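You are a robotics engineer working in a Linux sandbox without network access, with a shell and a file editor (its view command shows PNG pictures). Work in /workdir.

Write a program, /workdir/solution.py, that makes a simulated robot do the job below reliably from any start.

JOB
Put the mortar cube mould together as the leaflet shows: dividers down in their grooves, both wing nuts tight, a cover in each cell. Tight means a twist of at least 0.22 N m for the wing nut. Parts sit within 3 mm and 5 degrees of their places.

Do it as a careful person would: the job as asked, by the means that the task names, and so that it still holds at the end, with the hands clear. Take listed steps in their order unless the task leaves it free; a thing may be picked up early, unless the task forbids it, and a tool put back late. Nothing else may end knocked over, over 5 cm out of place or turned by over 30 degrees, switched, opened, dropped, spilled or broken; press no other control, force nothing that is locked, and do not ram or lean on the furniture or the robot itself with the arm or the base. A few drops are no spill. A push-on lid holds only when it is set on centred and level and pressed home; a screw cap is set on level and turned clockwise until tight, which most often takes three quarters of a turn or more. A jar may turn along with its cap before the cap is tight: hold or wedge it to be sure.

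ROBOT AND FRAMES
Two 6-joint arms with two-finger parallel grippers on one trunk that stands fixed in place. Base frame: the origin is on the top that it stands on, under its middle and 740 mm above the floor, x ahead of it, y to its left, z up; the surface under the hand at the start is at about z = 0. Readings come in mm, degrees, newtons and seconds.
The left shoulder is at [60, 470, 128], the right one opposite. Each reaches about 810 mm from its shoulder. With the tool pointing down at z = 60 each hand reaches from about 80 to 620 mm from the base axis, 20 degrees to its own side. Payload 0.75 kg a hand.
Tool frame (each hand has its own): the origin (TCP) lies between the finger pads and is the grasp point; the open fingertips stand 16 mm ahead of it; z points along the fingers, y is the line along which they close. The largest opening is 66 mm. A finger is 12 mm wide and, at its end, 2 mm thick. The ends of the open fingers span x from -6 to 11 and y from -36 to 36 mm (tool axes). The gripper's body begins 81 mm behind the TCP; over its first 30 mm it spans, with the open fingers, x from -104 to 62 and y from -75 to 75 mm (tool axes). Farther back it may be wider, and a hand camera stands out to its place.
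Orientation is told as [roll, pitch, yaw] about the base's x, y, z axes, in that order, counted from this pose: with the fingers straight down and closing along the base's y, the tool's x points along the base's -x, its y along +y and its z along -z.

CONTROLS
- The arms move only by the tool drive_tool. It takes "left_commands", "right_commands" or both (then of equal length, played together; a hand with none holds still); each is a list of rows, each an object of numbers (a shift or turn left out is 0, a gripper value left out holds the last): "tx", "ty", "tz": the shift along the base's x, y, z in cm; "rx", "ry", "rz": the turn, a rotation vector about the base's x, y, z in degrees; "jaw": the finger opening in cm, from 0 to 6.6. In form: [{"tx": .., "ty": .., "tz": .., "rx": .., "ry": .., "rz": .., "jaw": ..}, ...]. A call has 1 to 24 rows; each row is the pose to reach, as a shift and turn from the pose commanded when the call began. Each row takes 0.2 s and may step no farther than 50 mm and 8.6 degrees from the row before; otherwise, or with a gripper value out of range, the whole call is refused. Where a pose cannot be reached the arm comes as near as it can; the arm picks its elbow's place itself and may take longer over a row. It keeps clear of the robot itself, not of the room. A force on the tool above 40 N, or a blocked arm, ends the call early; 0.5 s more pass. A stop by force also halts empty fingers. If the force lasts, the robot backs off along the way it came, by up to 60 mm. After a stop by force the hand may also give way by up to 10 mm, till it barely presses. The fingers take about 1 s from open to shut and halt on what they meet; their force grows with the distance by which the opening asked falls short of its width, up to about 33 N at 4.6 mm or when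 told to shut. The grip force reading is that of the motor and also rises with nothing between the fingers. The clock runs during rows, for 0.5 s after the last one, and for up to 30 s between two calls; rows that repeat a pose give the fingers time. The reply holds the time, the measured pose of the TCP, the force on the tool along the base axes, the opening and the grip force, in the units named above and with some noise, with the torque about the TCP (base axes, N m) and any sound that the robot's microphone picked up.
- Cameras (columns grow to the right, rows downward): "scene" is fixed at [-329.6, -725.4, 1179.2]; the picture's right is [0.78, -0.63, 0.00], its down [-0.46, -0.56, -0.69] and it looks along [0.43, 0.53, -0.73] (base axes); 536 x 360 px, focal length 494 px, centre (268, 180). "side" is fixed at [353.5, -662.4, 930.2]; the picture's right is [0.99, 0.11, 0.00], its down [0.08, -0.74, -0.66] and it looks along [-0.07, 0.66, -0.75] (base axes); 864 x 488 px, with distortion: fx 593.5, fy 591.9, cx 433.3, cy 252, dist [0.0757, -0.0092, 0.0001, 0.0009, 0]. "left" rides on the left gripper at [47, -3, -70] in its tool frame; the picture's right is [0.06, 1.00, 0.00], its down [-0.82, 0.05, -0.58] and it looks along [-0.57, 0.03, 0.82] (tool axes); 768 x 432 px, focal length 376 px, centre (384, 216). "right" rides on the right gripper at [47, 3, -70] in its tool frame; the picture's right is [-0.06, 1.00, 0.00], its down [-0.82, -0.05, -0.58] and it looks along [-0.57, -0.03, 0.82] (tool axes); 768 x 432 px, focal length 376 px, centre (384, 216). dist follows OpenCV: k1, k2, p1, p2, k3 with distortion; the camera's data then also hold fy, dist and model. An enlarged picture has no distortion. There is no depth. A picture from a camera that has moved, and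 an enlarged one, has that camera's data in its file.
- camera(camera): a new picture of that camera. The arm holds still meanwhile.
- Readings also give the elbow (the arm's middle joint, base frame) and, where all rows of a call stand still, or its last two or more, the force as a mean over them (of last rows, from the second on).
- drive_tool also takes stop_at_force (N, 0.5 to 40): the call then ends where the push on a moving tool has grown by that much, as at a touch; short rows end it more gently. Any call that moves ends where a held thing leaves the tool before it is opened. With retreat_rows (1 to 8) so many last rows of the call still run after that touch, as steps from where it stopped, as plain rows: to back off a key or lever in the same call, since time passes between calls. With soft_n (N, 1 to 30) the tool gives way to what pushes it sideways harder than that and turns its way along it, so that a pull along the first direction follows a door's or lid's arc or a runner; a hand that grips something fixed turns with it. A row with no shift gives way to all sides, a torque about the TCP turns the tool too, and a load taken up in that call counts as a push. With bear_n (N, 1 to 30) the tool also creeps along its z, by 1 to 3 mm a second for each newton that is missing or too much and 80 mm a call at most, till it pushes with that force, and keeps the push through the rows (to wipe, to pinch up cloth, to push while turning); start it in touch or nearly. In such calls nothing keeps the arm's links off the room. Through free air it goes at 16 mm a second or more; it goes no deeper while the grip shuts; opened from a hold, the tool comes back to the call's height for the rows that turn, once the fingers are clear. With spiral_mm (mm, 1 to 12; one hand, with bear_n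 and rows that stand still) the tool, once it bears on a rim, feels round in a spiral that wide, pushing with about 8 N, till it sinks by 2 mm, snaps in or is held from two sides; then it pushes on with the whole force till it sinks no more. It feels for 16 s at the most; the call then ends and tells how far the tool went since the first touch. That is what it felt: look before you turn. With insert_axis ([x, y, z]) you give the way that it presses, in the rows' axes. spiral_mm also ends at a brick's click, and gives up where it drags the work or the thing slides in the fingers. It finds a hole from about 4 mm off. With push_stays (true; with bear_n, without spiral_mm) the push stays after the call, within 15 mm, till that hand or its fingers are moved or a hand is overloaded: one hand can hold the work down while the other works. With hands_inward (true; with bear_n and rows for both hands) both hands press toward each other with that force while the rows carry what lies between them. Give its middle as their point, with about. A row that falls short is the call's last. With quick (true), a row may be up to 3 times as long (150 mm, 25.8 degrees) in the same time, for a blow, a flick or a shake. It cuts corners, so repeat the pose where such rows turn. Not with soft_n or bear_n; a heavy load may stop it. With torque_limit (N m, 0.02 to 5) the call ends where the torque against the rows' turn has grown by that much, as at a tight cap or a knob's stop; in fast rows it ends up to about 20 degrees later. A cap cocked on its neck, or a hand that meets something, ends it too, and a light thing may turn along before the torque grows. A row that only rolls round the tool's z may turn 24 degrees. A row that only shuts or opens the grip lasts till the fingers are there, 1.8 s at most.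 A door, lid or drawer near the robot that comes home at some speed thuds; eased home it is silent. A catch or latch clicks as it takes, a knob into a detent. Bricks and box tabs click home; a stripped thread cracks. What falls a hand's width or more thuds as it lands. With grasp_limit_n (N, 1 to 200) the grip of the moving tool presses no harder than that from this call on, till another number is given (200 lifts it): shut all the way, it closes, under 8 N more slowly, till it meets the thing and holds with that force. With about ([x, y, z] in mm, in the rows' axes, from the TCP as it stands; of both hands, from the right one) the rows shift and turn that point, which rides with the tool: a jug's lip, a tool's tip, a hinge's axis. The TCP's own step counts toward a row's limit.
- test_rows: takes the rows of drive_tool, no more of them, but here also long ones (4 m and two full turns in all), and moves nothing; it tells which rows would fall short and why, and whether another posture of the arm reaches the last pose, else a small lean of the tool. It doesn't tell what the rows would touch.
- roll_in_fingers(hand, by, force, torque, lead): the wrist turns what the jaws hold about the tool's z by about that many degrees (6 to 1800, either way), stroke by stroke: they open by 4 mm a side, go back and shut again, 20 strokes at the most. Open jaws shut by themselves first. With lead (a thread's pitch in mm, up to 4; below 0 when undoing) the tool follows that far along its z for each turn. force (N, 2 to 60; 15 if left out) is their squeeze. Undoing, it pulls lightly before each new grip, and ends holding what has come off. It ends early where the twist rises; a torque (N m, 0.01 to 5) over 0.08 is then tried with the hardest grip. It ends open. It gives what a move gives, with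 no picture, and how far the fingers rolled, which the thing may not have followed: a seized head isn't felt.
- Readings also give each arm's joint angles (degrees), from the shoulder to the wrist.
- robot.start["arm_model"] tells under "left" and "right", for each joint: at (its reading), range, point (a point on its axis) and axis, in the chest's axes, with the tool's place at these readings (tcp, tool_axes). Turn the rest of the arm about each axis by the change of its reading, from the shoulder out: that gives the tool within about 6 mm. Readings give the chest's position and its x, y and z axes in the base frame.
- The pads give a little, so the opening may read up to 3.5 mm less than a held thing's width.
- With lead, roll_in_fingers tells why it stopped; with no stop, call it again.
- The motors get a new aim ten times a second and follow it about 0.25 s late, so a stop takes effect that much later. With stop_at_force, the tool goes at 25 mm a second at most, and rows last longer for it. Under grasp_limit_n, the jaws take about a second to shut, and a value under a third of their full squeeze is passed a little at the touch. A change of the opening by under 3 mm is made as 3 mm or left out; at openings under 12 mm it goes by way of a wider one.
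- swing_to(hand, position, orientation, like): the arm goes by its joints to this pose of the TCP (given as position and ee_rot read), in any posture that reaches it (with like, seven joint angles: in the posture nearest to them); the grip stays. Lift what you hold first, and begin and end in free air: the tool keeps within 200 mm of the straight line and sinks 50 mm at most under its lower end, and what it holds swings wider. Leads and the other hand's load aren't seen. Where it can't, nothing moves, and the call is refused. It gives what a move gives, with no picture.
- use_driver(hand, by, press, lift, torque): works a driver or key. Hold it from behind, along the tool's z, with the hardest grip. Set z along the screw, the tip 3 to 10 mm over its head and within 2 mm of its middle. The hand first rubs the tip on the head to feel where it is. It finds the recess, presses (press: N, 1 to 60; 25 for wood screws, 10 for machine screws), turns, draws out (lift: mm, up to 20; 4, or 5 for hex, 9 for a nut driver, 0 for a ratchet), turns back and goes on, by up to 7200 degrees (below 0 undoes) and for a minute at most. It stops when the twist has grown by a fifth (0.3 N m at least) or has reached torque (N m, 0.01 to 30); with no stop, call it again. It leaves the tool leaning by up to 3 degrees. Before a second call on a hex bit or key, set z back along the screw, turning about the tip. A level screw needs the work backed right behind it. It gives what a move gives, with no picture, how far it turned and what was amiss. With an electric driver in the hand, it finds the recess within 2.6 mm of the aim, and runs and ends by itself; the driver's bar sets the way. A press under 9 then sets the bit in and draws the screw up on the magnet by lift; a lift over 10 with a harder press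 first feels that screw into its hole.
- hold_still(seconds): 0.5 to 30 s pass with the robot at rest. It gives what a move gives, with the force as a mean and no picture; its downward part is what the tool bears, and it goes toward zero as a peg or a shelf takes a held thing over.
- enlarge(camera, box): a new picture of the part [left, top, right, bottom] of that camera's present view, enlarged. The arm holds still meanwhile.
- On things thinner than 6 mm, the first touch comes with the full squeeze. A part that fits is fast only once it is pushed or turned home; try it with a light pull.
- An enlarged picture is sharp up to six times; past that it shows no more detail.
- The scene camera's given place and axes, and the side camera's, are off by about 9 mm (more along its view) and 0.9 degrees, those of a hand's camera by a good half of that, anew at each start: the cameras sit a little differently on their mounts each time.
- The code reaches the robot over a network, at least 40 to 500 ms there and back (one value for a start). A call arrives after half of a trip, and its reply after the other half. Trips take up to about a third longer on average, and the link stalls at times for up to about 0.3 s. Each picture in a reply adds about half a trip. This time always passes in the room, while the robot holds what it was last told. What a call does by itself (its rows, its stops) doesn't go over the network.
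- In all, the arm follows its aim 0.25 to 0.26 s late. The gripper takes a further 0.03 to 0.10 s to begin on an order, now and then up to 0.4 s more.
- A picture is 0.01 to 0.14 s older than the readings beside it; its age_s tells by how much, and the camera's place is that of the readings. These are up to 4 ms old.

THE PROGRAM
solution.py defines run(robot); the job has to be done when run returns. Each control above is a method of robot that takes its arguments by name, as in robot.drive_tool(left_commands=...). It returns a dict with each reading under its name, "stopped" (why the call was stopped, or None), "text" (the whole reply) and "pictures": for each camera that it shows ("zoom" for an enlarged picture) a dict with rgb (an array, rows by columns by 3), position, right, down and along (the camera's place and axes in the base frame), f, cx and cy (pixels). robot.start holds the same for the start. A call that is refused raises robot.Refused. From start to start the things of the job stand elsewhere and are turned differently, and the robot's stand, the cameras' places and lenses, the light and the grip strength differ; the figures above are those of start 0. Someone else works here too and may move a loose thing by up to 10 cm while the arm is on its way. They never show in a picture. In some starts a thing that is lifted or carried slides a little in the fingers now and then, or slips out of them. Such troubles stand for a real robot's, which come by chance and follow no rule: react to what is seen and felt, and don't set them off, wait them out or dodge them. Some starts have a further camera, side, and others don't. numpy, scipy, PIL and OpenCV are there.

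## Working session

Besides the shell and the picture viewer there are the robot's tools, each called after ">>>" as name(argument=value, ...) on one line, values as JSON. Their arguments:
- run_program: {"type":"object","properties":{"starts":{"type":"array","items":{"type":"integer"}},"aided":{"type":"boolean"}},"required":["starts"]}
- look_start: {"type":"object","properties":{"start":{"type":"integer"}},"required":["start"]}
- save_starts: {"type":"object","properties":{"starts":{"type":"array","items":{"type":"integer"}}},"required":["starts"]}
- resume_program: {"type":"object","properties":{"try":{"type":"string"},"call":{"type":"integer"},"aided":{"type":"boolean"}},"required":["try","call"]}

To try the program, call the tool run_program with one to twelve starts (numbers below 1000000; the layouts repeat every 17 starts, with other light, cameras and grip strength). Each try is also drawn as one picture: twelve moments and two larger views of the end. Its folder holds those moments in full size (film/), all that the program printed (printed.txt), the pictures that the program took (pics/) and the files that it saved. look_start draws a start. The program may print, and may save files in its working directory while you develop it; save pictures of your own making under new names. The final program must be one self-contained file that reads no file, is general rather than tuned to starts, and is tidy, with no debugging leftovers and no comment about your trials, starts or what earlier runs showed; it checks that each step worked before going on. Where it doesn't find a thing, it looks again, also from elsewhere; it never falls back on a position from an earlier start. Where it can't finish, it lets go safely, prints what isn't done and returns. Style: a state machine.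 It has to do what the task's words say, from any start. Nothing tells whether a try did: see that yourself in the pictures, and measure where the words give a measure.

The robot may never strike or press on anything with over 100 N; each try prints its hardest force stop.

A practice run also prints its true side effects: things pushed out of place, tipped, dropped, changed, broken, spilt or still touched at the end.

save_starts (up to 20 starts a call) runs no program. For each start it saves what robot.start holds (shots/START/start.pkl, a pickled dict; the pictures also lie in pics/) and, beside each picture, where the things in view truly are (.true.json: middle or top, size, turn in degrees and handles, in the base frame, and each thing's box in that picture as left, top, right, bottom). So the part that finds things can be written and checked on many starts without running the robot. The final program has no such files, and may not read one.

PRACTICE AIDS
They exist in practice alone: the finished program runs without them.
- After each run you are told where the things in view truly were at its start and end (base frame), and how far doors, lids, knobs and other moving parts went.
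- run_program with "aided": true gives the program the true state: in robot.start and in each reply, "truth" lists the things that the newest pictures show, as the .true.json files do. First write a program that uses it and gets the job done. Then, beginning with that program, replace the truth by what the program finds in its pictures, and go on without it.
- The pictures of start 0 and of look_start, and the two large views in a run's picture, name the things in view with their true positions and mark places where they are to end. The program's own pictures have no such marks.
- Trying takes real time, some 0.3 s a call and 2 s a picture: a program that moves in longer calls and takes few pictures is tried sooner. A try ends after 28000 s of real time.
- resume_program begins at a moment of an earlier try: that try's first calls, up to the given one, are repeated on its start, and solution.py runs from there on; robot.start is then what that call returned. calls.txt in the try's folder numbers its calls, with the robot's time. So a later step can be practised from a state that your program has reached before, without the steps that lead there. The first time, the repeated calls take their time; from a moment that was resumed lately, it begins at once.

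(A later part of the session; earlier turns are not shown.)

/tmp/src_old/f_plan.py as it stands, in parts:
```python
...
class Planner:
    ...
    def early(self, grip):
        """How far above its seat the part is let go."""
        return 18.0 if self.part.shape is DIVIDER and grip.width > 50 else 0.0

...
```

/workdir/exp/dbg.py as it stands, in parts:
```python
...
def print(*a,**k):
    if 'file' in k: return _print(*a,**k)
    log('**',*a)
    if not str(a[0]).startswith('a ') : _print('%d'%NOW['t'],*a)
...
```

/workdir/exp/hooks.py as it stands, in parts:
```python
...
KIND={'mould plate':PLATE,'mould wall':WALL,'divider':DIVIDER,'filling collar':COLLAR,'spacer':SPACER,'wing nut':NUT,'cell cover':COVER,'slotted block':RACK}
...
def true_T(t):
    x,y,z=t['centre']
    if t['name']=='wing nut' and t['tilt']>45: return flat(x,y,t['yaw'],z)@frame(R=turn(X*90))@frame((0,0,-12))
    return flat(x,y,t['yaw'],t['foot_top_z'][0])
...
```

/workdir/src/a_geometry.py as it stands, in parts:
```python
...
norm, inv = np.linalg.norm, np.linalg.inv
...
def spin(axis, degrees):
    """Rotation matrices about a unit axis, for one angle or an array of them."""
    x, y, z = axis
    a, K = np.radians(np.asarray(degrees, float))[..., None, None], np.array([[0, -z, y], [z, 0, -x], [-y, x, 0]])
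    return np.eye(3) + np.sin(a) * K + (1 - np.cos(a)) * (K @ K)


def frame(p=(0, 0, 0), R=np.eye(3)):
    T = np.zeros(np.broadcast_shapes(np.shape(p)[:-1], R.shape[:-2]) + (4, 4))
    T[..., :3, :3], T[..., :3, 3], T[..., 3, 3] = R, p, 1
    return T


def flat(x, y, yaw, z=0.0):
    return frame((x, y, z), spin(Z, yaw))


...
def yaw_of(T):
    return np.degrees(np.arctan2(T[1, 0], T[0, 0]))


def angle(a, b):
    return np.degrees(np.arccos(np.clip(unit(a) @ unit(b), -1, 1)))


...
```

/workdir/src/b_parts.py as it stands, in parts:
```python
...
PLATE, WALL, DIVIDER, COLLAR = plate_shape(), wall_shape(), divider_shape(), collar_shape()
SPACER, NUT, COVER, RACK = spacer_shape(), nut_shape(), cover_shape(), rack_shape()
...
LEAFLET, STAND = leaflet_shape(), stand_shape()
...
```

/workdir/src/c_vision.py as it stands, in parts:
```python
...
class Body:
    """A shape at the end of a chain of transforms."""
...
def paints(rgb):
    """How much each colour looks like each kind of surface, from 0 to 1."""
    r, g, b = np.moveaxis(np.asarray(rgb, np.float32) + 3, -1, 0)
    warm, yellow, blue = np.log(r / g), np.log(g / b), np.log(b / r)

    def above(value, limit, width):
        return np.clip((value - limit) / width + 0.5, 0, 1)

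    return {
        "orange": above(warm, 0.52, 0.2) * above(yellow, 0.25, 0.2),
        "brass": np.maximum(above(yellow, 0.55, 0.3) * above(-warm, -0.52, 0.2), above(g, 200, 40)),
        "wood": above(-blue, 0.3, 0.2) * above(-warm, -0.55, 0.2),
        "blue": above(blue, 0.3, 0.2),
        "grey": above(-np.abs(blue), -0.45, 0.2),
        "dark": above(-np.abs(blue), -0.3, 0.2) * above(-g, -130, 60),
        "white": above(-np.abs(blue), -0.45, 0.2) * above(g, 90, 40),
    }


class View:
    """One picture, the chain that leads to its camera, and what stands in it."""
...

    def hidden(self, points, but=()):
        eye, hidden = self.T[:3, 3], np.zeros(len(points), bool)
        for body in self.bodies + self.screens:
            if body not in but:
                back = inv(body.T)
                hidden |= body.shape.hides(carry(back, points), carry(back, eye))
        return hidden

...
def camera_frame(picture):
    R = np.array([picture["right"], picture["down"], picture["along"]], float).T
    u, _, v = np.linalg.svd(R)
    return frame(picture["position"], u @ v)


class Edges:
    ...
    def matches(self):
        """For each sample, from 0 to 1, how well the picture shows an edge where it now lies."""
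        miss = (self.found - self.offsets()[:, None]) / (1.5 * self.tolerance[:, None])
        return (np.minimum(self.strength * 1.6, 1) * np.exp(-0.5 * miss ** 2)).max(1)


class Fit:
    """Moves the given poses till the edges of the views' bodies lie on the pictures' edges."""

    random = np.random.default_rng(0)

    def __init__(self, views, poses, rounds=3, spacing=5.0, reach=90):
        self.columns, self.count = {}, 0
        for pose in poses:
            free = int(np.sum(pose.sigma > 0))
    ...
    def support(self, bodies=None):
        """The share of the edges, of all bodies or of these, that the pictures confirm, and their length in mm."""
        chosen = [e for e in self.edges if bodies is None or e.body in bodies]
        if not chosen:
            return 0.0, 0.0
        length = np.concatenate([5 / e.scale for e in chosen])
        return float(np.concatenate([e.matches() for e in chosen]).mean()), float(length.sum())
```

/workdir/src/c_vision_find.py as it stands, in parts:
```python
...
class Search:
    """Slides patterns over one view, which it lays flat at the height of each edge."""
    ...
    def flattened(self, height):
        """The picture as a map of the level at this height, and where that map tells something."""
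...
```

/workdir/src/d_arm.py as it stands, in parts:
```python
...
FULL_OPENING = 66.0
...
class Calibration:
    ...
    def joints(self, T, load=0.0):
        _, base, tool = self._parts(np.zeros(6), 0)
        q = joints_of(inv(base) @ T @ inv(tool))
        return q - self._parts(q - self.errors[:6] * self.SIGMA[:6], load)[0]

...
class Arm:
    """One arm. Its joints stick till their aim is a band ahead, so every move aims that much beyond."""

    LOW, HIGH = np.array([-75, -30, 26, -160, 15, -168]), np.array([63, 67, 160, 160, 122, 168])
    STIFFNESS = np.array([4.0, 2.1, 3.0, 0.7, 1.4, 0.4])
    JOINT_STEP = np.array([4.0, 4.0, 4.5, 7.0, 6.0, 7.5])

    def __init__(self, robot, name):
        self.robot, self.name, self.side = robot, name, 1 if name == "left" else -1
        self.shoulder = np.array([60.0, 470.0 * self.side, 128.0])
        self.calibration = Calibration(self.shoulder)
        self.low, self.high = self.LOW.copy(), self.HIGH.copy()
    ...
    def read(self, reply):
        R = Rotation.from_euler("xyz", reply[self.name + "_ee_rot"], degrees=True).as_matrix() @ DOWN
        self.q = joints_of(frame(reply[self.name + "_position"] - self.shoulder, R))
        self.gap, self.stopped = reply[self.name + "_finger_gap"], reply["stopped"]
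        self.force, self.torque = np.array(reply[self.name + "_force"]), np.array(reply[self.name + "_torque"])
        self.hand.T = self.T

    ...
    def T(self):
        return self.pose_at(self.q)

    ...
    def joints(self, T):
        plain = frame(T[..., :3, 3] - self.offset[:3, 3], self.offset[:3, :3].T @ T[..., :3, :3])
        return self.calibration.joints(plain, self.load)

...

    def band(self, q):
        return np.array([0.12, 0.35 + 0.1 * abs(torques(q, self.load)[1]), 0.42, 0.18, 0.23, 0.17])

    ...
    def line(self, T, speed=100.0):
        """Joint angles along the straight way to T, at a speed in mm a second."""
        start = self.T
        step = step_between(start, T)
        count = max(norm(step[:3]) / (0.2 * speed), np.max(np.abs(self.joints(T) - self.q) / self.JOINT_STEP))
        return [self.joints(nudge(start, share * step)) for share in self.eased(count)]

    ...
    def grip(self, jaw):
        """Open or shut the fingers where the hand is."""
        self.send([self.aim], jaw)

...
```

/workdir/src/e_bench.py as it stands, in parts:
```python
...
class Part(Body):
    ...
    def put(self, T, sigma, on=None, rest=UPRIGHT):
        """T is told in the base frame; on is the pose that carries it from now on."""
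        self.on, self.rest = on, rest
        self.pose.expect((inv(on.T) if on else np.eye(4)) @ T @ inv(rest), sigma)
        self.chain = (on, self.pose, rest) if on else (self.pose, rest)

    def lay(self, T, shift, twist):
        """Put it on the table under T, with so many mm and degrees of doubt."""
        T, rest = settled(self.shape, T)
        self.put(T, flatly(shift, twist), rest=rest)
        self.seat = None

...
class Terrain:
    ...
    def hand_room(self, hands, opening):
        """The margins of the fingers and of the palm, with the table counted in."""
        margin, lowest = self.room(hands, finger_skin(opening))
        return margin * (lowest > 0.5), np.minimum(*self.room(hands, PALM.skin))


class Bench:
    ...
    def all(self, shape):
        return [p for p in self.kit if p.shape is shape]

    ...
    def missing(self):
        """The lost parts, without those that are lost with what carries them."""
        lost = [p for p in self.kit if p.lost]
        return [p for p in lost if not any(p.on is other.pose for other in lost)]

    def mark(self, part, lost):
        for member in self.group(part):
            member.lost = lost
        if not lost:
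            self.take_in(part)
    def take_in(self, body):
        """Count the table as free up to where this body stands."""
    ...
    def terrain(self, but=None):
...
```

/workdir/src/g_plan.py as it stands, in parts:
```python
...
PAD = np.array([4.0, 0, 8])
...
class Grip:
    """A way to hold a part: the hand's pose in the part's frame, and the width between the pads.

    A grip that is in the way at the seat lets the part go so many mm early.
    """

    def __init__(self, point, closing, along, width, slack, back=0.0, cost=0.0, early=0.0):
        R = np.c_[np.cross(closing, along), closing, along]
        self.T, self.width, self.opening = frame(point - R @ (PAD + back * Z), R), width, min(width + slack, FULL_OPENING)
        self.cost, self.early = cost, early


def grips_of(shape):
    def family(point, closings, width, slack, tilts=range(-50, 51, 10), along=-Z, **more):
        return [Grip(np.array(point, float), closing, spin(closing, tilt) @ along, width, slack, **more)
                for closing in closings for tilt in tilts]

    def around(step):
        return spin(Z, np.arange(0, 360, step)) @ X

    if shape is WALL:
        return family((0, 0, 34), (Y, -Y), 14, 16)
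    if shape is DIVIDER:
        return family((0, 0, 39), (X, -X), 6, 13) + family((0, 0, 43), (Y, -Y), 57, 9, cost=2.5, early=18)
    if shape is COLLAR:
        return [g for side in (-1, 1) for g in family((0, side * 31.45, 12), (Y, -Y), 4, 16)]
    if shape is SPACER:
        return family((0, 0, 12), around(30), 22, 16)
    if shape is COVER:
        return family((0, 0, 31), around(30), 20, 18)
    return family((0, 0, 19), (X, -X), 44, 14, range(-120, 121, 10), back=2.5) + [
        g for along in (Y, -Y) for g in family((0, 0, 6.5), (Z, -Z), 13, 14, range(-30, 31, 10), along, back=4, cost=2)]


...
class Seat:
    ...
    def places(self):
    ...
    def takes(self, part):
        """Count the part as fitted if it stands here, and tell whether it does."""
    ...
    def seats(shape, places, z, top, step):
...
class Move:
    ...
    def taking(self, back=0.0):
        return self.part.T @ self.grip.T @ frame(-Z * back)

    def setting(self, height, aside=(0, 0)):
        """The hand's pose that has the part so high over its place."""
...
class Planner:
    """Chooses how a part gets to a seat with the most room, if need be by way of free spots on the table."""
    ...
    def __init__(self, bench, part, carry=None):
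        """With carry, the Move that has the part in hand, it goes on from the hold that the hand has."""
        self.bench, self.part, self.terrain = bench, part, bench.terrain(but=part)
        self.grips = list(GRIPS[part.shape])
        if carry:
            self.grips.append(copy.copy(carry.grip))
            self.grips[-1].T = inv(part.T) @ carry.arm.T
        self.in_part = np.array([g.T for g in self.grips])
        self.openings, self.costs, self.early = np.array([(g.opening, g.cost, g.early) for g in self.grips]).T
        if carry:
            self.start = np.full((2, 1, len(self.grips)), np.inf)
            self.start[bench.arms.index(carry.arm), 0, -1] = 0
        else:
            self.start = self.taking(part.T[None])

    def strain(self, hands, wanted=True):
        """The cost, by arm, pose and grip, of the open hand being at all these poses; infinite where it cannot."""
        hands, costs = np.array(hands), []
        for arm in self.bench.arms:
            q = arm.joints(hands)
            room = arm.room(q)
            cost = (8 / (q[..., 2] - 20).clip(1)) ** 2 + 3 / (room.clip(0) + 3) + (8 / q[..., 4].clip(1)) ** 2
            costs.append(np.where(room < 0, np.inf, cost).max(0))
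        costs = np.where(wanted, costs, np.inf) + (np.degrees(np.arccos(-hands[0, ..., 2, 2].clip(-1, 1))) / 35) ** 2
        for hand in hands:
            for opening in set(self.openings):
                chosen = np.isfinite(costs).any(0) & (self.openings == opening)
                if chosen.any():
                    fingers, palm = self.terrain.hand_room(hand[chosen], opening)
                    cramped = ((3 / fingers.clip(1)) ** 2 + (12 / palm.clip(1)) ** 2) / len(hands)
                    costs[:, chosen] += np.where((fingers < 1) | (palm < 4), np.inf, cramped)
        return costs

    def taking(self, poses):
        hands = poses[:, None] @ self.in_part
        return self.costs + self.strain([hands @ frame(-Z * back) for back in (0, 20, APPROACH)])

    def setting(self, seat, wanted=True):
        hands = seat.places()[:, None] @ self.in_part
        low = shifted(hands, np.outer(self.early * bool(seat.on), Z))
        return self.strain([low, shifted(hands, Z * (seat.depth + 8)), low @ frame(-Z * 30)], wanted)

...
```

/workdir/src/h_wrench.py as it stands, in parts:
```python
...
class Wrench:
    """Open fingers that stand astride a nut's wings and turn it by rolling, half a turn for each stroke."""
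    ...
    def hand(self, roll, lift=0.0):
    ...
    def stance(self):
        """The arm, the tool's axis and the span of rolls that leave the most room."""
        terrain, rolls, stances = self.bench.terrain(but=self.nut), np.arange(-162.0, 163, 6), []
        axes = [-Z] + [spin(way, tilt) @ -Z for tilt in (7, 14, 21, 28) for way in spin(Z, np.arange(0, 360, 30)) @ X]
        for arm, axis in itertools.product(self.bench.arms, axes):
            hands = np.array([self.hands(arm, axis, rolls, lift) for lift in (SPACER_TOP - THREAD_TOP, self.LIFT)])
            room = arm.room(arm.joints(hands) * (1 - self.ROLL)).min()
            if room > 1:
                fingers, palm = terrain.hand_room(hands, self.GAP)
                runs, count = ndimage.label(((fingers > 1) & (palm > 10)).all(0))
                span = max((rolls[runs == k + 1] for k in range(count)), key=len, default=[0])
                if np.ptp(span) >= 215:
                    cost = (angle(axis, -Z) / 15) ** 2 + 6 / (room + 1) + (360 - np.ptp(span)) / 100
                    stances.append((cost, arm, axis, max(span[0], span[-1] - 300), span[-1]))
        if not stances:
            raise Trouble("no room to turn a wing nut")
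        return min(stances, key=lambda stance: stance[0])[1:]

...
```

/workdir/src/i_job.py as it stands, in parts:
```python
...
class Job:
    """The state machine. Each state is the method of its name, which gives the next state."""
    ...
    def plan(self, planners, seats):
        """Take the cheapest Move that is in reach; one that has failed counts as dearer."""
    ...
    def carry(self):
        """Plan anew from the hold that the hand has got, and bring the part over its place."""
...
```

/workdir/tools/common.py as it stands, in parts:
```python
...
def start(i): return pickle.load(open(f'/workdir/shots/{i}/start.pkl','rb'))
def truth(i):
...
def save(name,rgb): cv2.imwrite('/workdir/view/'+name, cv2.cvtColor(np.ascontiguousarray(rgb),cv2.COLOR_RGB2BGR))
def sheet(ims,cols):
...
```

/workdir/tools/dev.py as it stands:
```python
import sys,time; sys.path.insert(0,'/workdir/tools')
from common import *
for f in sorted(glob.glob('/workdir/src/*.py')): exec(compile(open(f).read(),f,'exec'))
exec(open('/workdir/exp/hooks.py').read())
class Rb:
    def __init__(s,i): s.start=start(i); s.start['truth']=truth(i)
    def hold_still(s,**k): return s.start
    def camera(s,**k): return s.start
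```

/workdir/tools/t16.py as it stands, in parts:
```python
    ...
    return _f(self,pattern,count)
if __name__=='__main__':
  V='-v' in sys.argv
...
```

```bash
cd /workdir && python - <<'EOF'
def sub(f,a,b):
    s=open(f).read(); assert s.count(a)==1,(f,a,s.count(a)); open(f,'w').write(s.replace(a,b))
sub('src/g_plan.py','''            q = arm.joints(hands)
            room = arm.room(q)
            cost = (8 / (q[..., 2] - 20).clip(1)) ** 2 + 3 / (room.clip(0) + 3) + (8 / q[..., 4].clip(1)) ** 2
            costs.append(np.where(room < 0, np.inf, cost).max(0))
''','''            costs.append(arm.strain(arm.joints(hands)).max(0))
''')
sub('src/d_arm.py','''    def band(self, q):
''','''    def strain(self, q):
        """How awkward a posture is. Near full stretch the joints' friction reads as a large force."""
        room = self.room(q)
        cost = (25 / (q[..., 2] - 22).clip(1)) ** 4 + 3 / (room.clip(0) + 3) + (8 / q[..., 4].clip(1)) ** 2
        return np.where(room < 0, np.inf, cost)

    def band(self, q):
''')
sub('src/d_arm.py','np.array([-75, -30, 26, -160, 15, -168])','np.array([-75, -30, 34, -160, 15, -168])')
sub('src/h_wrench.py','''            room = arm.room(arm.joints(hands) * (1 - self.ROLL)).min()
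            if room > 1:
''','''            strain = arm.strain(arm.joints(hands) * (1 - self.ROLL)).max()
            if np.isfinite(strain):
''')
sub('src/h_wrench.py','(angle(axis, -Z) / 15) ** 2 + 6 / (room + 1) +','(angle(axis, -Z) / 15) ** 2 + 2 * strain +')
EOF
cd tools && cat > t20.py <<'EOF'
from dev import *
class R3(Rb):
    Refused=KeyError
def job_for(k):
    r=R3(k); j=Job(r); b=j.bench; b.reaches=lambda *a:True
    tr=r.start['truth']; used=[]
    for t in tr:
        s=KIND.get(t['name'])
        if s and s is not DIVIDER and s is not RACK:
            p=next((p for p in b.all(s) if p.lost),None)
            if p: p.lay(true_T(t),1,1); b.mark(p,False)
    D=[t for t in tr if t['name']=='divider']; c=np.mean([t['centre'] for t in D],0)
    rack=b.all(RACK)[0]; rack.lay(flat(c[0],c[1],D[0]['yaw']),1,1); b.mark(rack,False)
    far=max(carry(p.T,p.shape.points)[:,0].max() for p in b.kit if not p.lost and -90<p.T[1,3]<300)
    b.leaflet=Body(LEAFLET,flat(max(530,far+3),100,0)); b.take_in(b.leaflet)
    return j
if __name__=='__main__':
  for k in map(int,sys.argv[1:]):
    j=job_for(k); b=j.bench; out=[]
    if b.missing(): out.append('MISSING %s'%[p.shape.name for p in b.missing()])
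    try:
      while seats:=j.open_seats:
        if seats[0].shape is COVER and not j.tight:
            for n in b.all(NUT):
                w=Wrench(b,n); out.append('W%s t%.0f q%.0f span%.0f'%(w.arm.name[0],angle(w.axis,-Z),w.arm.joints(w.hand(0))[2],w.high-w.low))
            j.tightened=3
        parts=[p for p in b.all(seats[0].shape) if not (p.seat or p.lost)]
        j.plan([Planner(b,p) for p in parts],seats); m=j.move
        q=[m.arm.joints(T)[2] for T in (m.taking(),m.setting(0))]; t=[angle(T[:3,2],-Z) for T in (m.taking(),m.setting(0))]
        if m.cost>2.5 or min(q)<50 or not m.seat.on: out.append('%s%s %s c%.1f t%.0f/%.0f q%.0f/%.0f%s'%(m.part.shape.name[:3],'' if m.seat.on else '*',m.arm.name[0],m.cost,*t,*q,' E' if m.grip.early else ''))
        if m.seat.on: m.part.put(m.place,(1,1),m.seat.on); m.seat.takes(m.part)
        else: m.part.lay(m.place,1,1)
    except Trouble as e: out.append(str(e).upper())
    print(k,' | '.join(out))
EOF
export OMP_NUM_THREADS=1; python t20.py 0 1 2 3 4 5 6 7 8 > ../view/o1.txt & python t20.py 9 10 11 12 13 14 15 16 > ../view/o2.txt; wait; cat ../view/o1.txt ../view/o2.txt
```

```text
0 div l c2.5 t10/10 q142/96 | div l c2.6 t10/10 q143/72 | col r c5.0 t30/30 q122/53 | win r c5.1 t30/60 q105/94 | win* r c11.6 t20/20 q82/113 | win l c4.9 t30/60 q101/119 | Wl t0 q104 span300 | Wr t7 q59 span300
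1 NO WAY IS FOUND TO TAKE A WALL TO ITS PLACE
2 wal* r c8.0 t20/20 q55/105 | div l c2.5 t10/10 q139/82 | div l c4.2 t20/20 q138/55 | col r c3.4 t10/10 q100/57 | win l c4.4 t40/50 q134/102 | win l c5.8 t30/60 q102/75 | Wr t0 q75 span300 | Wl t0 q92 span300
3 div l c3.5 t20/20 q123/61 | col r c3.0 t10/10 q140/57 | spa l c3.5 t20/20 q60/106 | spa r c3.6 t20/20 q101/91 | win r c8.8 t10/80 q60/111 | win l c9.5 t10/100 q57/104 | Wl t0 q101 span300 | Wr t0 q73 span300
4 wal r c3.3 t30/30 q65/53 | col r c7.2 t30/30 q114/54 | spa r c2.8 t10/10 q120/67 | win l c6.0 t20/70 q78/127 | win* r c11.7 t10/10 q93/93 | win r c4.4 t40/50 q116/82 | Wr t7 q58 span300 | Wl t0 q103 span300
5 div l c2.5 t10/10 q135/71 | col r c4.4 t30/30 q113/58 | spa l c3.1 t20/20 q142/102 | win r c9.5 t10/100 q87/98 | win* l c13.7 t20/20 q93/110 | win l c5.5 t30/60 q70/122 | Wl t0 q105 span300 | Wr t7 q60 span300
6 wal l c5.8 t30/30 q53/122 | col r c6.9 t30/30 q126/49 | spa r c2.7 t10/10 q81/61 | spa l c3.1 t20/20 q94/106 | win r c4.2 t40/50 q112/80 | win l c7.1 t10/80 q98/102 | Wl t0 q113 span300 | Wl t7 q61 span300
7 div l c2.9 t10/10 q132/60 | col r c3.4 t20/20 q114/58 | win r c5.0 t30/60 q105/90 | win* r c13.1 t10/10 q45/101 | win l c4.9 t40/50 q92/105 | Wl t0 q98 span300 | Wr t7 q73 span300
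8 wal l c3.5 t0/0 q82/119 | div l c2.6 t10/10 q143/107 | div l c2.6 t10/10 q144/124 | col l c6.9 t40/40 q46/112 | spa* r c7.3 t20/20 q70/64 | win l c4.3 t40/50 q116/107 | win r c7.1 t10/80 q59/69 | Wl t0 q100 span300 | Wl t7 q127 span300
9 wal* r c7.4 t20/20 q59/87 | div l c2.5 t10/10 q134/96 | div l c5.1 t20/20 q128/52 | col r c3.0 t20/20 q102/66 | win r c5.3 t50/40 q141/89 | win* r c13.0 t30/30 q81/110 | win l c4.8 t30/60 q111/112 | Wr t0 q71 span300 | Wl t0 q90 span300
10 wal* r c8.3 t20/20 q62/89 | wal l c2.6 t20/20 q52/103 | div l c2.9 t10/10 q126/133 | spa* r c8.2 t0/0 q112/82 | spa l c3.3 t20/20 q76/128 | win r c4.4 t40/50 q101/66 | win r c5.8 t30/60 q101/67 | Wl t0 q91 span300 | Wl t21 q127 span300
11 NO WAY IS FOUND TO TAKE A WALL TO ITS PLACE
12 wal* r c7.1 t10/10 q67/91 | div l c2.6 t10/10 q135/87 | div l c3.3 t20/20 q126/62 | col r c3.3 t20/20 q90/59 | spa l c3.4 t20/20 q69/99 | win r c7.5 t0/90 q67/108 | win l c11.3 t10/100 q70/119 | Wl t0 q96 span300 | Wr t0 q66 span300
13 wal* r c8.1 t20/20 q62/58 | div l c3.5 t20/20 q134/62 | col r c3.6 t20/20 q139/60 | spa l c2.8 t10/10 q111/99 | win l c6.5 t10/80 q116/114 | win* r c10.2 t20/20 q112/95 | win r c4.3 t40/50 q131/90 | Wr t7 q74 span300 | Wl t0 q94 span300
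14 wal l c3.3 t30/30 q56/68 | div l c2.5 t10/10 q105/90 | div l c5.6 t20/20 q117/91 E | spa r c4.6 t30/30 q88/73 | win l c4.4 t40/50 q113/89 | win r c5.0 t30/60 q120/102 | Wl t28 q87 span300 | Wl t7 q73 span300
15 wal* r c7.1 t20/20 q68/69 | div l c3.4 t20/20 q120/59 | col r c3.5 t20/20 q121/57 | spa* r c7.1 t10/10 q68/93 | win r c7.1 t10/80 q107/116 | win* r c10.9 t10/10 q122/109 | win l c4.6 t30/60 q84/118 | Wl t0 q96 span300 | Wr t7 q72 span300
16 wal l c3.8 t30/30 q48/121 | col r c6.6 t30/30 q114/60 | spa l c2.6 t10/10 q73/107 | win r c6.8 t10/80 q61/101 | win l c9.3 t10/80 q79/125 | Wr t7 q67 span300 | Wl t0 q110 span300
```

```bash
cd /workdir/tools && cat > t21.py <<'EOF'
from t20 import *
for k in map(int,sys.argv[1:]):
    j=job_for(k); b=j.bench; print(k,b.leaflet.T[:3,3])
    for p in b.all(WALL):
        P=Planner(b,p); print(p.T[:3,3],yaw_of(p.T))
        for g,grip in enumerate(P.grips):
            H=np.array([p.T@grip.T@frame(-Z*back) for back in (0,20,45)])
            if P.start[:,0,g].min()<99 and (P.start<3).any(): continue
            if (P.start<3).any(): continue
            f,pl=P.terrain.hand_room(H,grip.opening)
            print('  ',g,'tilt %.0f'%angle(H[0,:3,2],-Z),P.start[:,0,g],f,pl,[a.joints(H[0]).round() for a in b.arms])
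EOF
python t21.py 1 11
```

```text
1 [530. 100.   0.]
[531. 373.   0.] 4.0
[511.  -5.   0.] 92.0
   0 tilt 50 [inf inf] [0. 0. 0.] [0. 0. 0.] [array([ -54.,   76.,   11.,   35.,  132., -131.]), array([ 34.,  50.,  60.,  54.,  53., -86.])]
   1 tilt 40 [inf inf] [0.  0.  1.5] [0. 0. 0.] [array([ -53.,   74.,   11.,   27.,  126., -135.]), array([ 36.,  52.,  51.,  39.,  58., -71.])]
   2 tilt 30 [inf inf] [0.  1.5 4.5] [0.  0.  4.5] [array([ -52.,   72.,   11.,   20.,  120., -137.]), array([ 39.,  57.,  38.,  26.,  68., -59.])]
   3 tilt 20 [inf inf] [ 0.   4.5 12. ] [ 0.   1.5 12. ] [array([ -50.,   71.,   11.,   13.,  114., -138.]), array([ 41.,  69.,  11.,  15.,  87., -50.])]
   4 tilt 10 [inf inf] [ 0.   4.5 12. ] [ 1.5  4.5 12. ] [array([ -48.,   69.,   11.,    7.,  107., -139.]), array([ 44.,  69.,  11.,   7.,  93., -47.])]
   5 tilt 0 [inf inf] [ 0.   4.5 12. ] [ 1.5  4.5 12. ] [array([ -46.,   69.,   11.,    0.,  100., -138.]), array([ 46.,  69.,  11.,   0., 100., -46.])]
   6 tilt 10 [inf inf] [ 0.   4.5 12. ] [ 1.5  4.5 12. ] [array([ -44.,   69.,   11.,   -7.,   93., -137.]), array([ 48.,  70.,  11.,  -7., 106., -45.])]
   7 tilt 20 [inf inf] [ 0.   4.5 12. ] [ 0.   4.5 12. ] [array([ -42.,   69.,   11.,  -14.,   85., -134.]), array([ 50.,  71.,  11., -14., 113., -46.])]
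   8 tilt 30 [inf inf] [0.  0.  4.5] [ 0.   1.5 12. ] [array([ -39.,   56.,   41.,  -25.,   64., -124.]), array([ 52.,  72.,  11., -21., 119., -47.])]
   9 tilt 40 [inf inf] [0.  0.  4.5] [0.  0.  4.5] [array([ -37.,   51.,   54.,  -38.,   53., -112.]), array([ 53.,  74.,  11., -29., 124., -49.])]
   10 tilt 50 [inf inf] [0.  0.  1.5] [0. 0. 0.] [array([-35.,  49.,  63., -55.,  48., -95.]), array([ 55.,  76.,  11., -37., 130., -52.])]
   11 tilt 50 [inf inf] [0.  0.  1.5] [0. 0. 0.] [array([-36.,  50.,  61., -54.,  48.,  83.]), array([ 54.,  76.,  11., -38., 130., 127.])]
   12 tilt 40 [inf inf] [0.  0.  4.5] [0.  0.  4.5] [array([-38.,  52.,  52., -37.,  55.,  67.]), array([ 53.,  74.,  11., -29., 125., 131.])]
   13 tilt 30 [inf inf] [ 0.   1.5 12. ] [ 0.   4.5 12. ] [array([-40.,  57.,  37., -24.,  66.,  54.]), array([ 52.,  72.,  11., -22., 119., 133.])]
   14 tilt 20 [inf inf] [ 0.   4.5 12. ] [ 0.   4.5 12. ] [array([-42.,  69.,  11., -14.,  85.,  45.]), array([ 50.,  70.,  11., -14., 113., 134.])]
   15 tilt 10 [inf inf] [ 0.   4.5 12. ] [ 1.5  4.5 12. ] [array([-45.,  69.,  11.,  -7.,  93.,  43.]), array([ 48.,  69.,  11.,  -7., 107., 134.])]
   16 tilt 0 [inf inf] [ 0.   4.5 12. ] [ 1.5  4.5 12. ] [array([-47.,  69.,  11.,   0., 100.,  41.]), array([ 46.,  69.,  11.,   0., 100., 134.])]
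   17 tilt 10 [inf inf] [ 0.   4.5 12. ] [ 1.5  4.5 12. ] [array([-49.,  70.,  11.,   7., 107.,  41.]), array([ 43.,  69.,  11.,   8.,  93., 132.])]
   18 tilt 20 [inf inf] [0.  4.5 4.5] [ 0.   1.5 12. ] [array([-50.,  71.,  11.,  13., 114.,  41.]), array([ 41.,  69.,  11.,  16.,  87., 130.])]
   19 tilt 30 [inf inf] [0.  0.  4.5] [0.  0.  4.5] [array([-52.,  72.,  11.,  20., 120.,  42.]), array([ 38.,  55.,  42.,  26.,  66., 119.])]
   20 tilt 40 [inf inf] [0.  0.  1.5] [0. 0. 0.] [array([-53.,  74.,  11.,  27., 126.,  45.]), array([ 36.,  52.,  53.,  40.,  57., 107.])]
   21 tilt 50 [inf inf] [0. 0. 0.] [0. 0. 0.] [array([-54.,  76.,  11.,  35., 132.,  48.]), array([34., 50., 61., 55., 53., 92.])]
11 [530. 100.   0.]
[496. 126.   0.] -87.0
[ 319. -285.    0.] 4.0
   0 tilt 50 [inf inf] [0.  0.  1.5] [4.5 4.5 4.5] [array([-82.,  76.,  11.,  50.,  89., -85.]), array([ 59.,  -2., 151., -95.,  39., 139.])]
   1 tilt 40 [inf inf] [0.  0.  4.5] [ 4.5  4.5 24. ] [array([-80.,  74.,  11.,  40.,  90., -83.]), array([ 54.,  -5., 147., -74.,  31., 113.])]
   2 tilt 30 [inf inf] [0.  4.5 4.5] [ 4.5 12.  24. ] [array([-78.,  72.,  11.,  30.,  92., -80.]), array([ 48.,  -5., 142., -46.,  29.,  82.])]
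   3 tilt 20 [inf inf] [ 0.   4.5 12. ] [12. 24. 24.] [array([-76.,  71.,  11.,  20.,  94., -78.]), array([ 43.,  -4., 136., -23.,  34.,  56.])]
   4 tilt 10 [inf inf] [ 0.   4.5 12. ] [24. 24. 24.] [array([-73.,  71.,  11.,  10.,  96., -76.]), array([ 39.,  -0., 129.,  -8.,  43.,  41.])]
   5 tilt 0 [inf inf] [ 0.   4.5 12. ] [24. 24. 24.] [array([-71.,  71.,  11.,   0.,  98., -75.]), array([ 35.,   4., 123.,   0.,  53.,  31.])]
   6 tilt 10 [inf inf] [ 0.   4.5 12. ] [24. 24. 24.] [array([-68.,  71.,  11., -10., 101., -74.]), array([ 32.,  10., 116.,   5.,  63.,  25.])]
   7 tilt 20 [inf inf] [ 0.   4.5 12. ] [24. 24. 24.] [array([-66.,  72.,  11., -19., 103., -73.]), array([ 30.,  16., 109.,   9.,  73.,  22.])]
   8 tilt 30 [inf inf] [ 0.   4.5 12. ] [12. 12. 24.] [array([-64.,  73.,  11., -29., 106., -73.]), array([ 28.,  22., 103.,  12.,  83.,  19.])]
   9 tilt 40 [inf inf] [ 0.   1.5 12. ] [12. 12. 12.] [array([-62.,  75.,  11., -38., 108., -74.]), array([26., 28., 97., 14., 93., 18.])]
   10 tilt 50 [inf inf] [0.  0.  4.5] [ 4.5 12.  12. ] [array([-61.,  76.,  11., -48., 111., -75.]), array([ 25.,  35.,  91.,  16., 102.,  17.])]
   11 tilt 50 [inf inf] [0.  0.  4.5] [ 4.5 12.  12. ] [array([-61.,  76.,  11., -48., 111., 105.]), array([  25.,   33.,   92.,   16.,  102., -162.])]
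   12 tilt 40 [inf inf] [ 0.   1.5 12. ] [12. 12. 24.] [array([-62.,  74.,  11., -38., 109., 106.]), array([  27.,   27.,   98.,   14.,   93., -162.])]
   13 tilt 30 [inf inf] [ 0.   4.5 12. ] [12. 12. 24.] [array([-64.,  73.,  11., -29., 106., 106.]), array([  28.,   21.,  104.,   12.,   83., -160.])]
   14 tilt 20 [inf inf] [ 0.   4.5 12. ] [12. 24. 24.] [array([-67.,  72.,  11., -19., 103., 106.]), array([  30.,   14.,  111.,    9.,   73., -158.])]
   15 tilt 10 [inf inf] [ 0.   4.5 12. ] [24. 24. 24.] [array([-69.,  71.,  11., -10., 101., 106.]), array([  33.,    9.,  117.,    5.,   63., -154.])]
   16 tilt 0 [inf inf] [ 0.   4.5 12. ] [24. 24. 24.] [array([-71.,  71.,  11.,   0.,  98., 105.]), array([  36.,    3.,  124.,    0.,   53., -148.])]
   17 tilt 10 [inf inf] [ 0.   4.5 12. ] [24. 24. 24.] [array([-74.,  71.,  11.,  10.,  96., 103.]), array([  40.,   -1.,  131.,   -9.,   43., -138.])]
   18 tilt 20 [inf inf] [ 0.   1.5 12. ] [24. 24. 24.] [array([-76.,  71.,  11.,  20.,  94., 102.]), array([  44.,   -4.,  137.,  -23.,   34., -122.])]
   19 tilt 30 [inf inf] [0.  1.5 4.5] [ 0. 12. 24.] [array([-79.,  73.,  11.,  30.,  92.,  99.]), array([ 49.,  -6., 143., -47.,  29., -95.])]
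   20 tilt 40 [inf inf] [0.  0.  4.5] [0.  0.  4.5] [array([-81.,  74.,  11.,  40.,  90.,  97.]), array([ 55.,  -5., 148., -75.,  31., -64.])]
   21 tilt 50 [inf inf] [0.  0.  1.5] [0. 0. 0.] [array([-83.,  76.,  11.,  50.,  89.,  94.]), array([ 61.,  -1., 152., -96.,  40., -38.])]
```

```bash
cd /workdir/tools && cat > t22.py <<'EOF'
from dev import *
ims=[]
for k in range(17):
    tr=truth(k); 
    kit=[(t['name'],t['centre']) for t in tr if t['name'] in KIND and t['centre'][1]<-230]
    oth=[(t['name'],t['centre'],t['size']) for t in tr if t['name'] not in KIND]
    print(k,kit,'||',oth[:2])
EOF
python t22.py | cut -c1-330; ls ../shots/11/pics ../shots/28/pics
```

```text
0 [] || [('pier brick', [438.0, -359.0, 17.0], [78.0, 46.0, 34.0])]
1 [('spacer', [268.0, -266.0, 10.0])] || [('pier brick', [438.0, -359.0, 17.0], [78.0, 46.0, 34.0])]
2 [] || [('pier brick', [438.0, -359.0, 17.0], [78.0, 46.0, 34.0])]
3 [('filling collar', [239.0, -283.0, 10.0])] || [('pier brick', [438.0, -409.0, 17.0], [78.0, 46.0, 34.0])]
4 [] || [('pier brick', [438.0, -359.0, 17.0], [78.0, 46.0, 34.0])]
5 [('spacer', [256.0, -289.0, 10.0])] || [('pier brick', [438.0, -359.0, 17.0], [78.0, 46.0, 34.0])]
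6 [] || [('pier brick', [438.0, -359.0, 17.0], [78.0, 46.0, 34.0])]
7 [('spacer', [279.0, -287.0, 10.0])] || [('pier brick', [438.0, -359.0, 17.0], [78.0, 46.0, 34.0])]
8 [] || [('arch slab', [362.0, -575.0, 45.0], [344.0, 110.0, 89.0])]
9 [('wing nut', [423.0, -280.0, 9.0])] || [('pier brick', [438.0, -359.0, 17.0], [78.0, 46.0, 34.0])]
10 [('spacer', [362.0, -243.0, 10.0]), ('wing nut', [298.0, -265.0, 9.0])] || [('pier brick', [438.0, -359.0, 17.0], [78.0, 46.0, 34.0])]
11 [('mould wall', [319.0, -285.0, 25.0])] || [('pier brick', [438.0, -359.0, 17.0], [78.0, 46.0, 34.0])]
12 [('filling collar', [543.0, -294.0, 10.0])] || [('pier brick', [438.0, -409.0, 17.0], [78.0, 46.0, 34.0])]
13 [('filling collar', [296.0, -276.0, 10.0])] || [('pier brick', [438.0, -409.0, 17.0], [78.0, 46.0, 34.0])]
14 [('filling collar', [289.0, -236.0, 10.0])] || [('pier brick', [438.0, -359.0, 17.0], [78.0, 46.0, 34.0])]
15 [('filling collar', [353.0, -240.0, 10.0])] || [('pier brick', [438.0, -409.0, 17.0], [78.0, 46.0, 34.0])]
16 [('filling collar', [447.0, -240.0, 10.0])] || [('pier brick', [438.0, -359.0, 17.0], [78.0, 46.0, 34.0])]
../shots/11/pics:
000_left.json
000_left.png
000_left.true.json
000_right.json
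000_right.png
000_right.true.json
000_scene.json
000_scene.png
000_scene.true.json
000_side.json
000_side.png
000_side.true.json

../shots/28/pics:
000_left.json
000_left.png
000_left.true.json
000_right.json
000_right.png
000_right.true.json
000_scene.json
000_scene.png
000_scene.true.json
000_side.json
000_side.png
000_side.true.json
```

```bash
cd /workdir/tools && cat > t23.py <<'EOF'
from dev import *
ims=[]
for k in (11,28,9,5):
    st=start(k); cam='side' if 'side' in st['pictures'] else 'scene'; p=st['pictures'][cam]; v=View(p,camera_frame(p))
    s=Search(v,(100,-520),(680,-150)); n=s.BORDER; c,_=s.flattened(0); im=(255*(c[n:-n,n:-n]/255)**.7).astype(np.uint8); im=cv2.resize(im,None,fx=3,fy=3,interpolation=cv2.INTER_CUBIC)
    for y in (-350,-300,-250): cv2.line(im,(0,int((y+520)*1.5)),(20,int((y+520)*1.5)),(255,0,0),2)
    ims.append(im[::-1])
save('a.png',sheet(ims,2))
EOF
python t23.py
```

```text
(no output)
```

View /workdir/view/a.png

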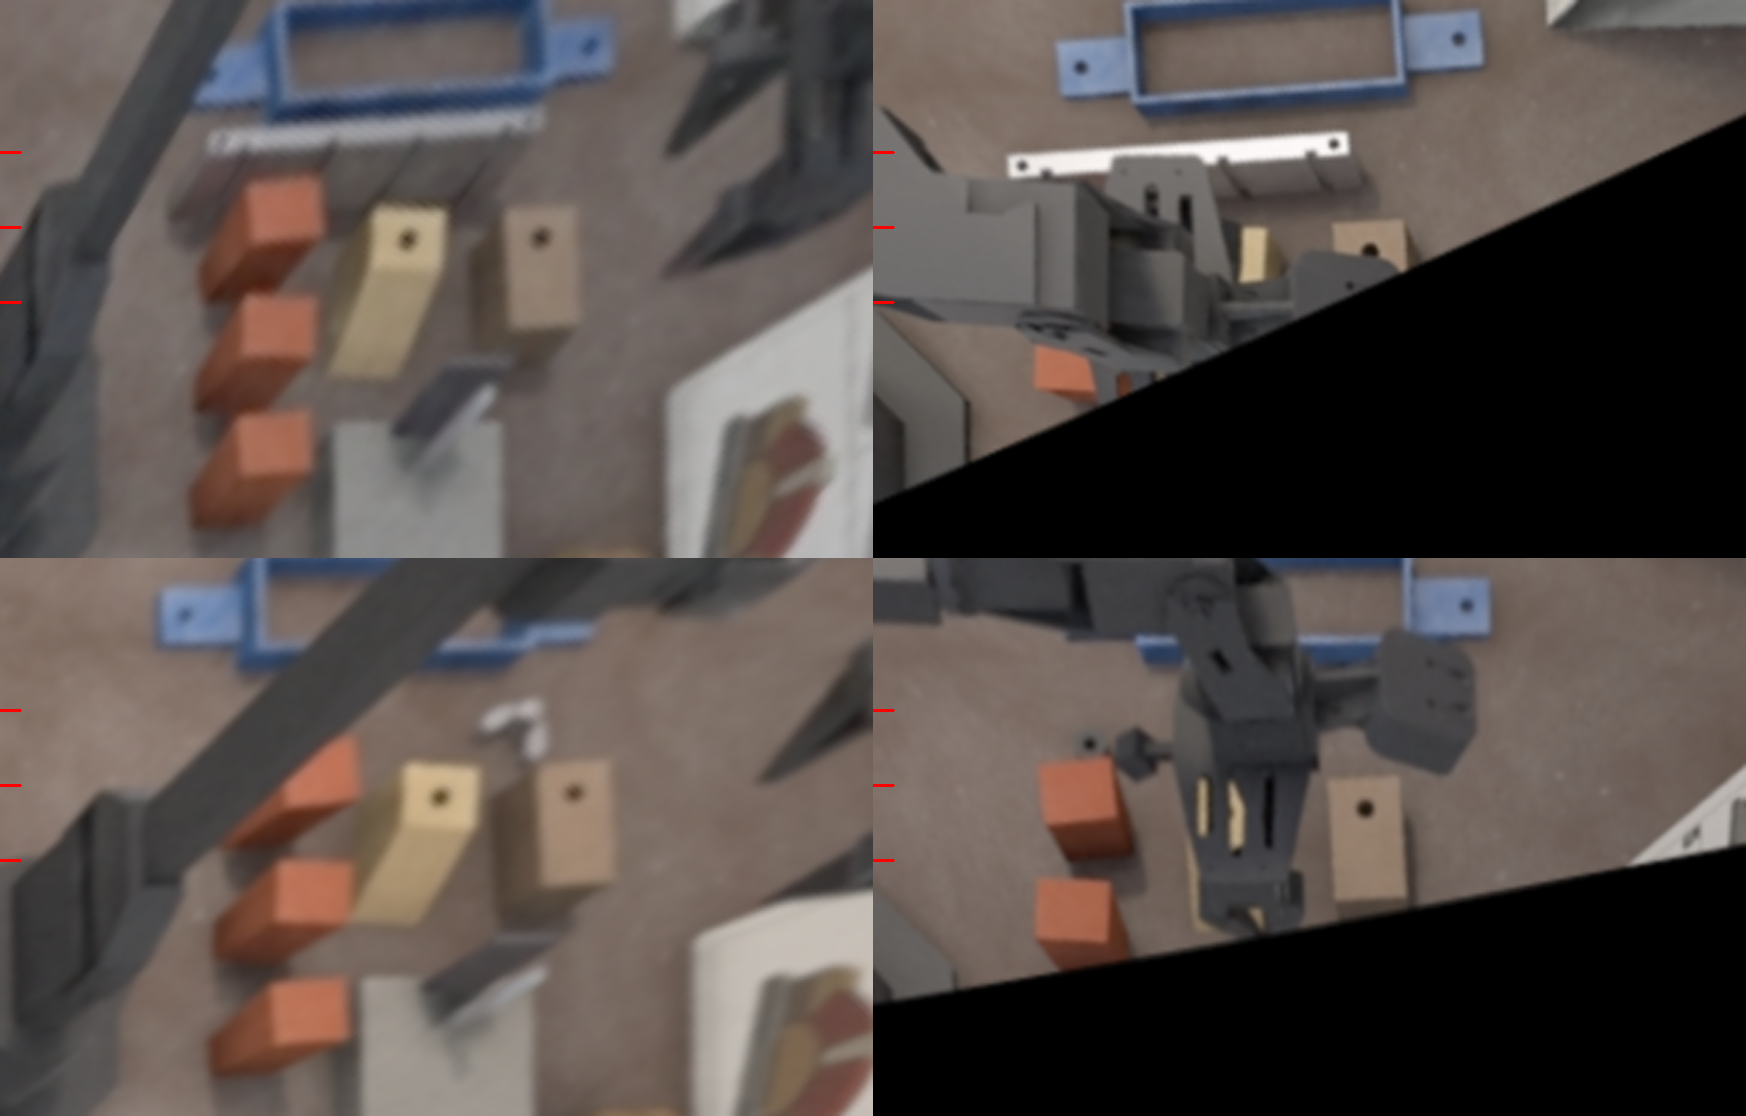

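```bash
cd /workdir && python - <<'EOF'
def sub(f,a,b):
    s=open(f).read(); assert s.count(a)==1,(f,a,s.count(a)); open(f,'w').write(s.replace(a,b))
sub('src/g_plan.py','''    def family(point, closings, width, slack, tilts=range(-50, 51, 10), along=-Z, **more):
        return [Grip(np.array(point, float), closing, spin(closing, tilt) @ along, width, slack, **more)
                for closing in closings for tilt in tilts]
''','''    def family(point, closings, width, slack, tilts=range(-50, 51, 10), along=-Z, cost=0.0, **more):
        return [Grip(np.array(point, float), closing, spin(closing, tilt) @ along, width, play, cost=cost + dearer, **more)
                for closing in closings for tilt in tilts for play, dearer in ((slack, 0), (8, 1.5))]
''')
sub('tools/t20.py',"max(530,far+3)","max(535,far+16)")
# faint edges
sub('src/c_vision.py','''        "orange": above(warm, 0.52, 0.2) * above(yellow, 0.25, 0.2),
''','''        "orange": above(warm, 0.36, 0.16),
''')
sub('src/c_vision.py','''    def hidden(self, points, but=()):
        eye, hidden = self.T[:3, 3], np.zeros(len(points), bool)
        for body in self.bodies + self.screens:
            if body not in but:
                back = inv(body.T)
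''','''    def hidden(self, points, paint=None):
        """Which points lie behind something, or behind something of this paint."""
        eye, hidden = self.T[:3, 3], np.zeros(len(points), bool)
        for body in self.bodies + self.screens:
            if paint in (None, body.shape.paint):
                back = inv(body.T)
''')
sub('src/c_vision.py','''        return (np.minimum(self.strength * 1.6, 1) * np.exp(-0.5 * miss ** 2)).max(1)
''','''        return (np.minimum(self.strength * 1.6, 1) * np.exp(-0.5 * miss ** 2)).max(1)

    def faint(self):
        """Which samples have the same paint on both sides, so that they may well not show."""
        camera, faint = self.view.T, np.ones(len(self), bool)
        for side in (-1, 1):
            beside = self.pixels + side * self.normal * (1 + self.scale[:, None])
            rays = np.c_[(beside - self.view.centre) / self.view.f, np.ones(len(self))]
            faint &= self.view.hidden(carry(camera, rays * (self.view.f / self.scale[:, None] + 80)), self.body.shape.paint)
        return faint
''')
sub('src/c_vision.py','''        length = np.concatenate([5 / e.scale for e in chosen])
        return float(np.concatenate([e.matches() for e in chosen]).mean()), float(length.sum())
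''','''        length, match, faint = np.concatenate([(5 / e.scale, e.matches(), e.faint()) for e in chosen], 1)
        return float(np.average(match, weights=1 - 0.7 * faint * (1 - match))), float(length.sum())
''')
EOF
cd tools; export OMP_NUM_THREADS=1; python t20.py 1 11 14 8
```

```text
1 NO WAY IS FOUND TO TAKE A WALL TO ITS PLACE
11 wal* r c10.8 t0/0 q123/133 | wal r c3.0 t30/30 q132/57 | div l c2.5 t10/10 q140/103 | div l c2.5 t10/10 q140/81 | col r c4.5 t30/30 q118/58 | spa r c3.2 t20/20 q94/81 | win r c7.0 t10/80 q90/105 | win l c7.8 t0/90 q118/126 | Wl t0 q110 span300 | Wl t7 q62 span300
14 wal l c3.0 t30/30 q56/68 | div l c2.5 t10/10 q105/90 | div l c5.6 t20/20 q117/91 E | spa r c4.6 t30/30 q88/73 | win l c4.4 t40/50 q113/89 | win r c5.0 t30/60 q120/102 | Wl t28 q87 span300 | Wl t7 q73 span300
8 div l c2.6 t10/10 q143/107 | div l c2.6 t10/10 q144/124 | col l c6.9 t40/40 q46/112 | spa* r c7.1 t20/20 q70/64 | win l c4.3 t40/50 q116/107 | win r c7.1 t10/80 q59/69 | Wl t0 q100 span300 | Wl t7 q127 span300
```

```bash
cd /workdir && python - <<'EOF'
def sub(f,a,b):
    s=open(f).read(); assert s.count(a)==1,(f,a,s.count(a)); open(f,'w').write(s.replace(a,b))
sub('src/g_plan.py','''    A grip that is in the way at the seat lets the part go so many mm early.
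    """

    def __init__(self, point, closing, along, width, slack, back=0.0, cost=0.0, early=0.0):
        R = np.c_[np.cross(closing, along), closing, along]
        self.T, self.width, self.opening = frame(point - R @ (PAD + back * Z), R), width, min(width + slack, FULL_OPENING)
        self.cost, self.early = cost, early
''','''    The open hand may come with a lean, which the part takes on as the fingers shut.
    A grip that is in the way at the seat lets the part go so many mm early.
    """

    def __init__(self, point, closing, along, width, slack, back=0.0, cost=0.0, early=0.0, lean=0.0):
        R = np.c_[np.cross(closing, along), closing, along]
        self.T, self.coming = (frame(point, R @ spin(X, a)) @ frame(-PAD - back * Z) for a in (0, lean))
        self.width, self.opening, self.cost, self.early = width, min(width + slack, FULL_OPENING), cost, early
''')
sub('src/g_plan.py','''    def family(point, closings, width, slack, tilts=range(-50, 51, 10), along=-Z, cost=0.0, **more):
        return [Grip(np.array(point, float), closing, spin(closing, tilt) @ along, width, play, cost=cost + dearer, **more)
                for closing in closings for tilt in tilts for play, dearer in ((slack, 0), (8, 1.5))]
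''','''    def family(point, closings, width, slack, tilts=range(-50, 51, 10), along=-Z, cost=0.0, leans=(), **more):
        ways = [(slack, 0, cost), (8, 0, cost + 1.5)] + [(slack, lean, cost + 1.5) for lean in leans]
        return [Grip(point, closing, spin(closing, tilt) @ along, width, play, cost=price, lean=lean, **more)
                for closing in closings for tilt in tilts for play, lean, price in ways]
''')
sub('src/g_plan.py','''family((0, 0, 34), (Y, -Y), 14, 16)''','''family((0, 0, 34), (Y, -Y), 14, 16, leans=(-10, 10))''')
sub('src/g_plan.py','''return self.part.T @ self.grip.T @ frame(-Z * back)''','''return self.part.T @ self.grip.coming @ frame(-Z * back)''')
sub('src/g_plan.py','''        self.in_part = np.array([g.T for g in self.grips])
''','')
sub('src/g_plan.py','''hands = poses[:, None] @ self.in_part''','''hands = poses[:, None] @ [grip.coming for grip in self.grips]''')
sub('src/g_plan.py','''hands = seat.places()[:, None] @ self.in_part''','''hands = seat.places()[:, None] @ [grip.T for grip in self.grips]''')
sub('tools/t20.py',"' E' if m.grip.early else ''","' E'*bool(m.grip.early)+' L'*(not np.allclose(m.grip.T,m.grip.coming))+' N'*(m.grip.opening-m.grip.width==8)")
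EOF
cd tools; export OMP_NUM_THREADS=1; time python t20.py 1 6 16 2
```

```text
1 wal l c9.1 t22/20 q42/57 L | col r c5.7 t40/40 q117/60 | spa r c2.8 t10/10 q126/61 | spa* r c7.0 t10/10 q83/68 | win r c6.5 t10/80 q77/103 | win l c7.8 t0/90 q114/123 | Wr t14 q63 span300 | Wl t0 q103 span300
6 wal l c3.4 t30/30 q53/122 | col r c6.9 t30/30 q126/49 | spa r c2.7 t10/10 q81/61 | spa l c3.1 t20/20 q94/106 | win r c4.2 t40/50 q112/80 | win l c7.1 t10/80 q98/102 | Wl t0 q113 span300 | Wl t7 q61 span300
16 wal l c3.8 t30/30 q48/121 | col r c6.6 t30/30 q114/60 | win r c6.8 t10/80 q61/101 | win l c9.3 t10/80 q79/125 | Wr t7 q67 span300 | Wl t0 q110 span300
2 wal* r c8.0 t20/20 q55/105 | div l c2.5 t10/10 q139/82 | div l c4.2 t20/20 q138/55 | col r c3.4 t10/10 q100/57 | win l c4.4 t40/50 q134/102 | win l c5.8 t30/60 q102/75 | Wr t0 q75 span300 | Wl t0 q92 span300
real	0m28.731s
user	0m28.109s
sys	0m0.608s
```

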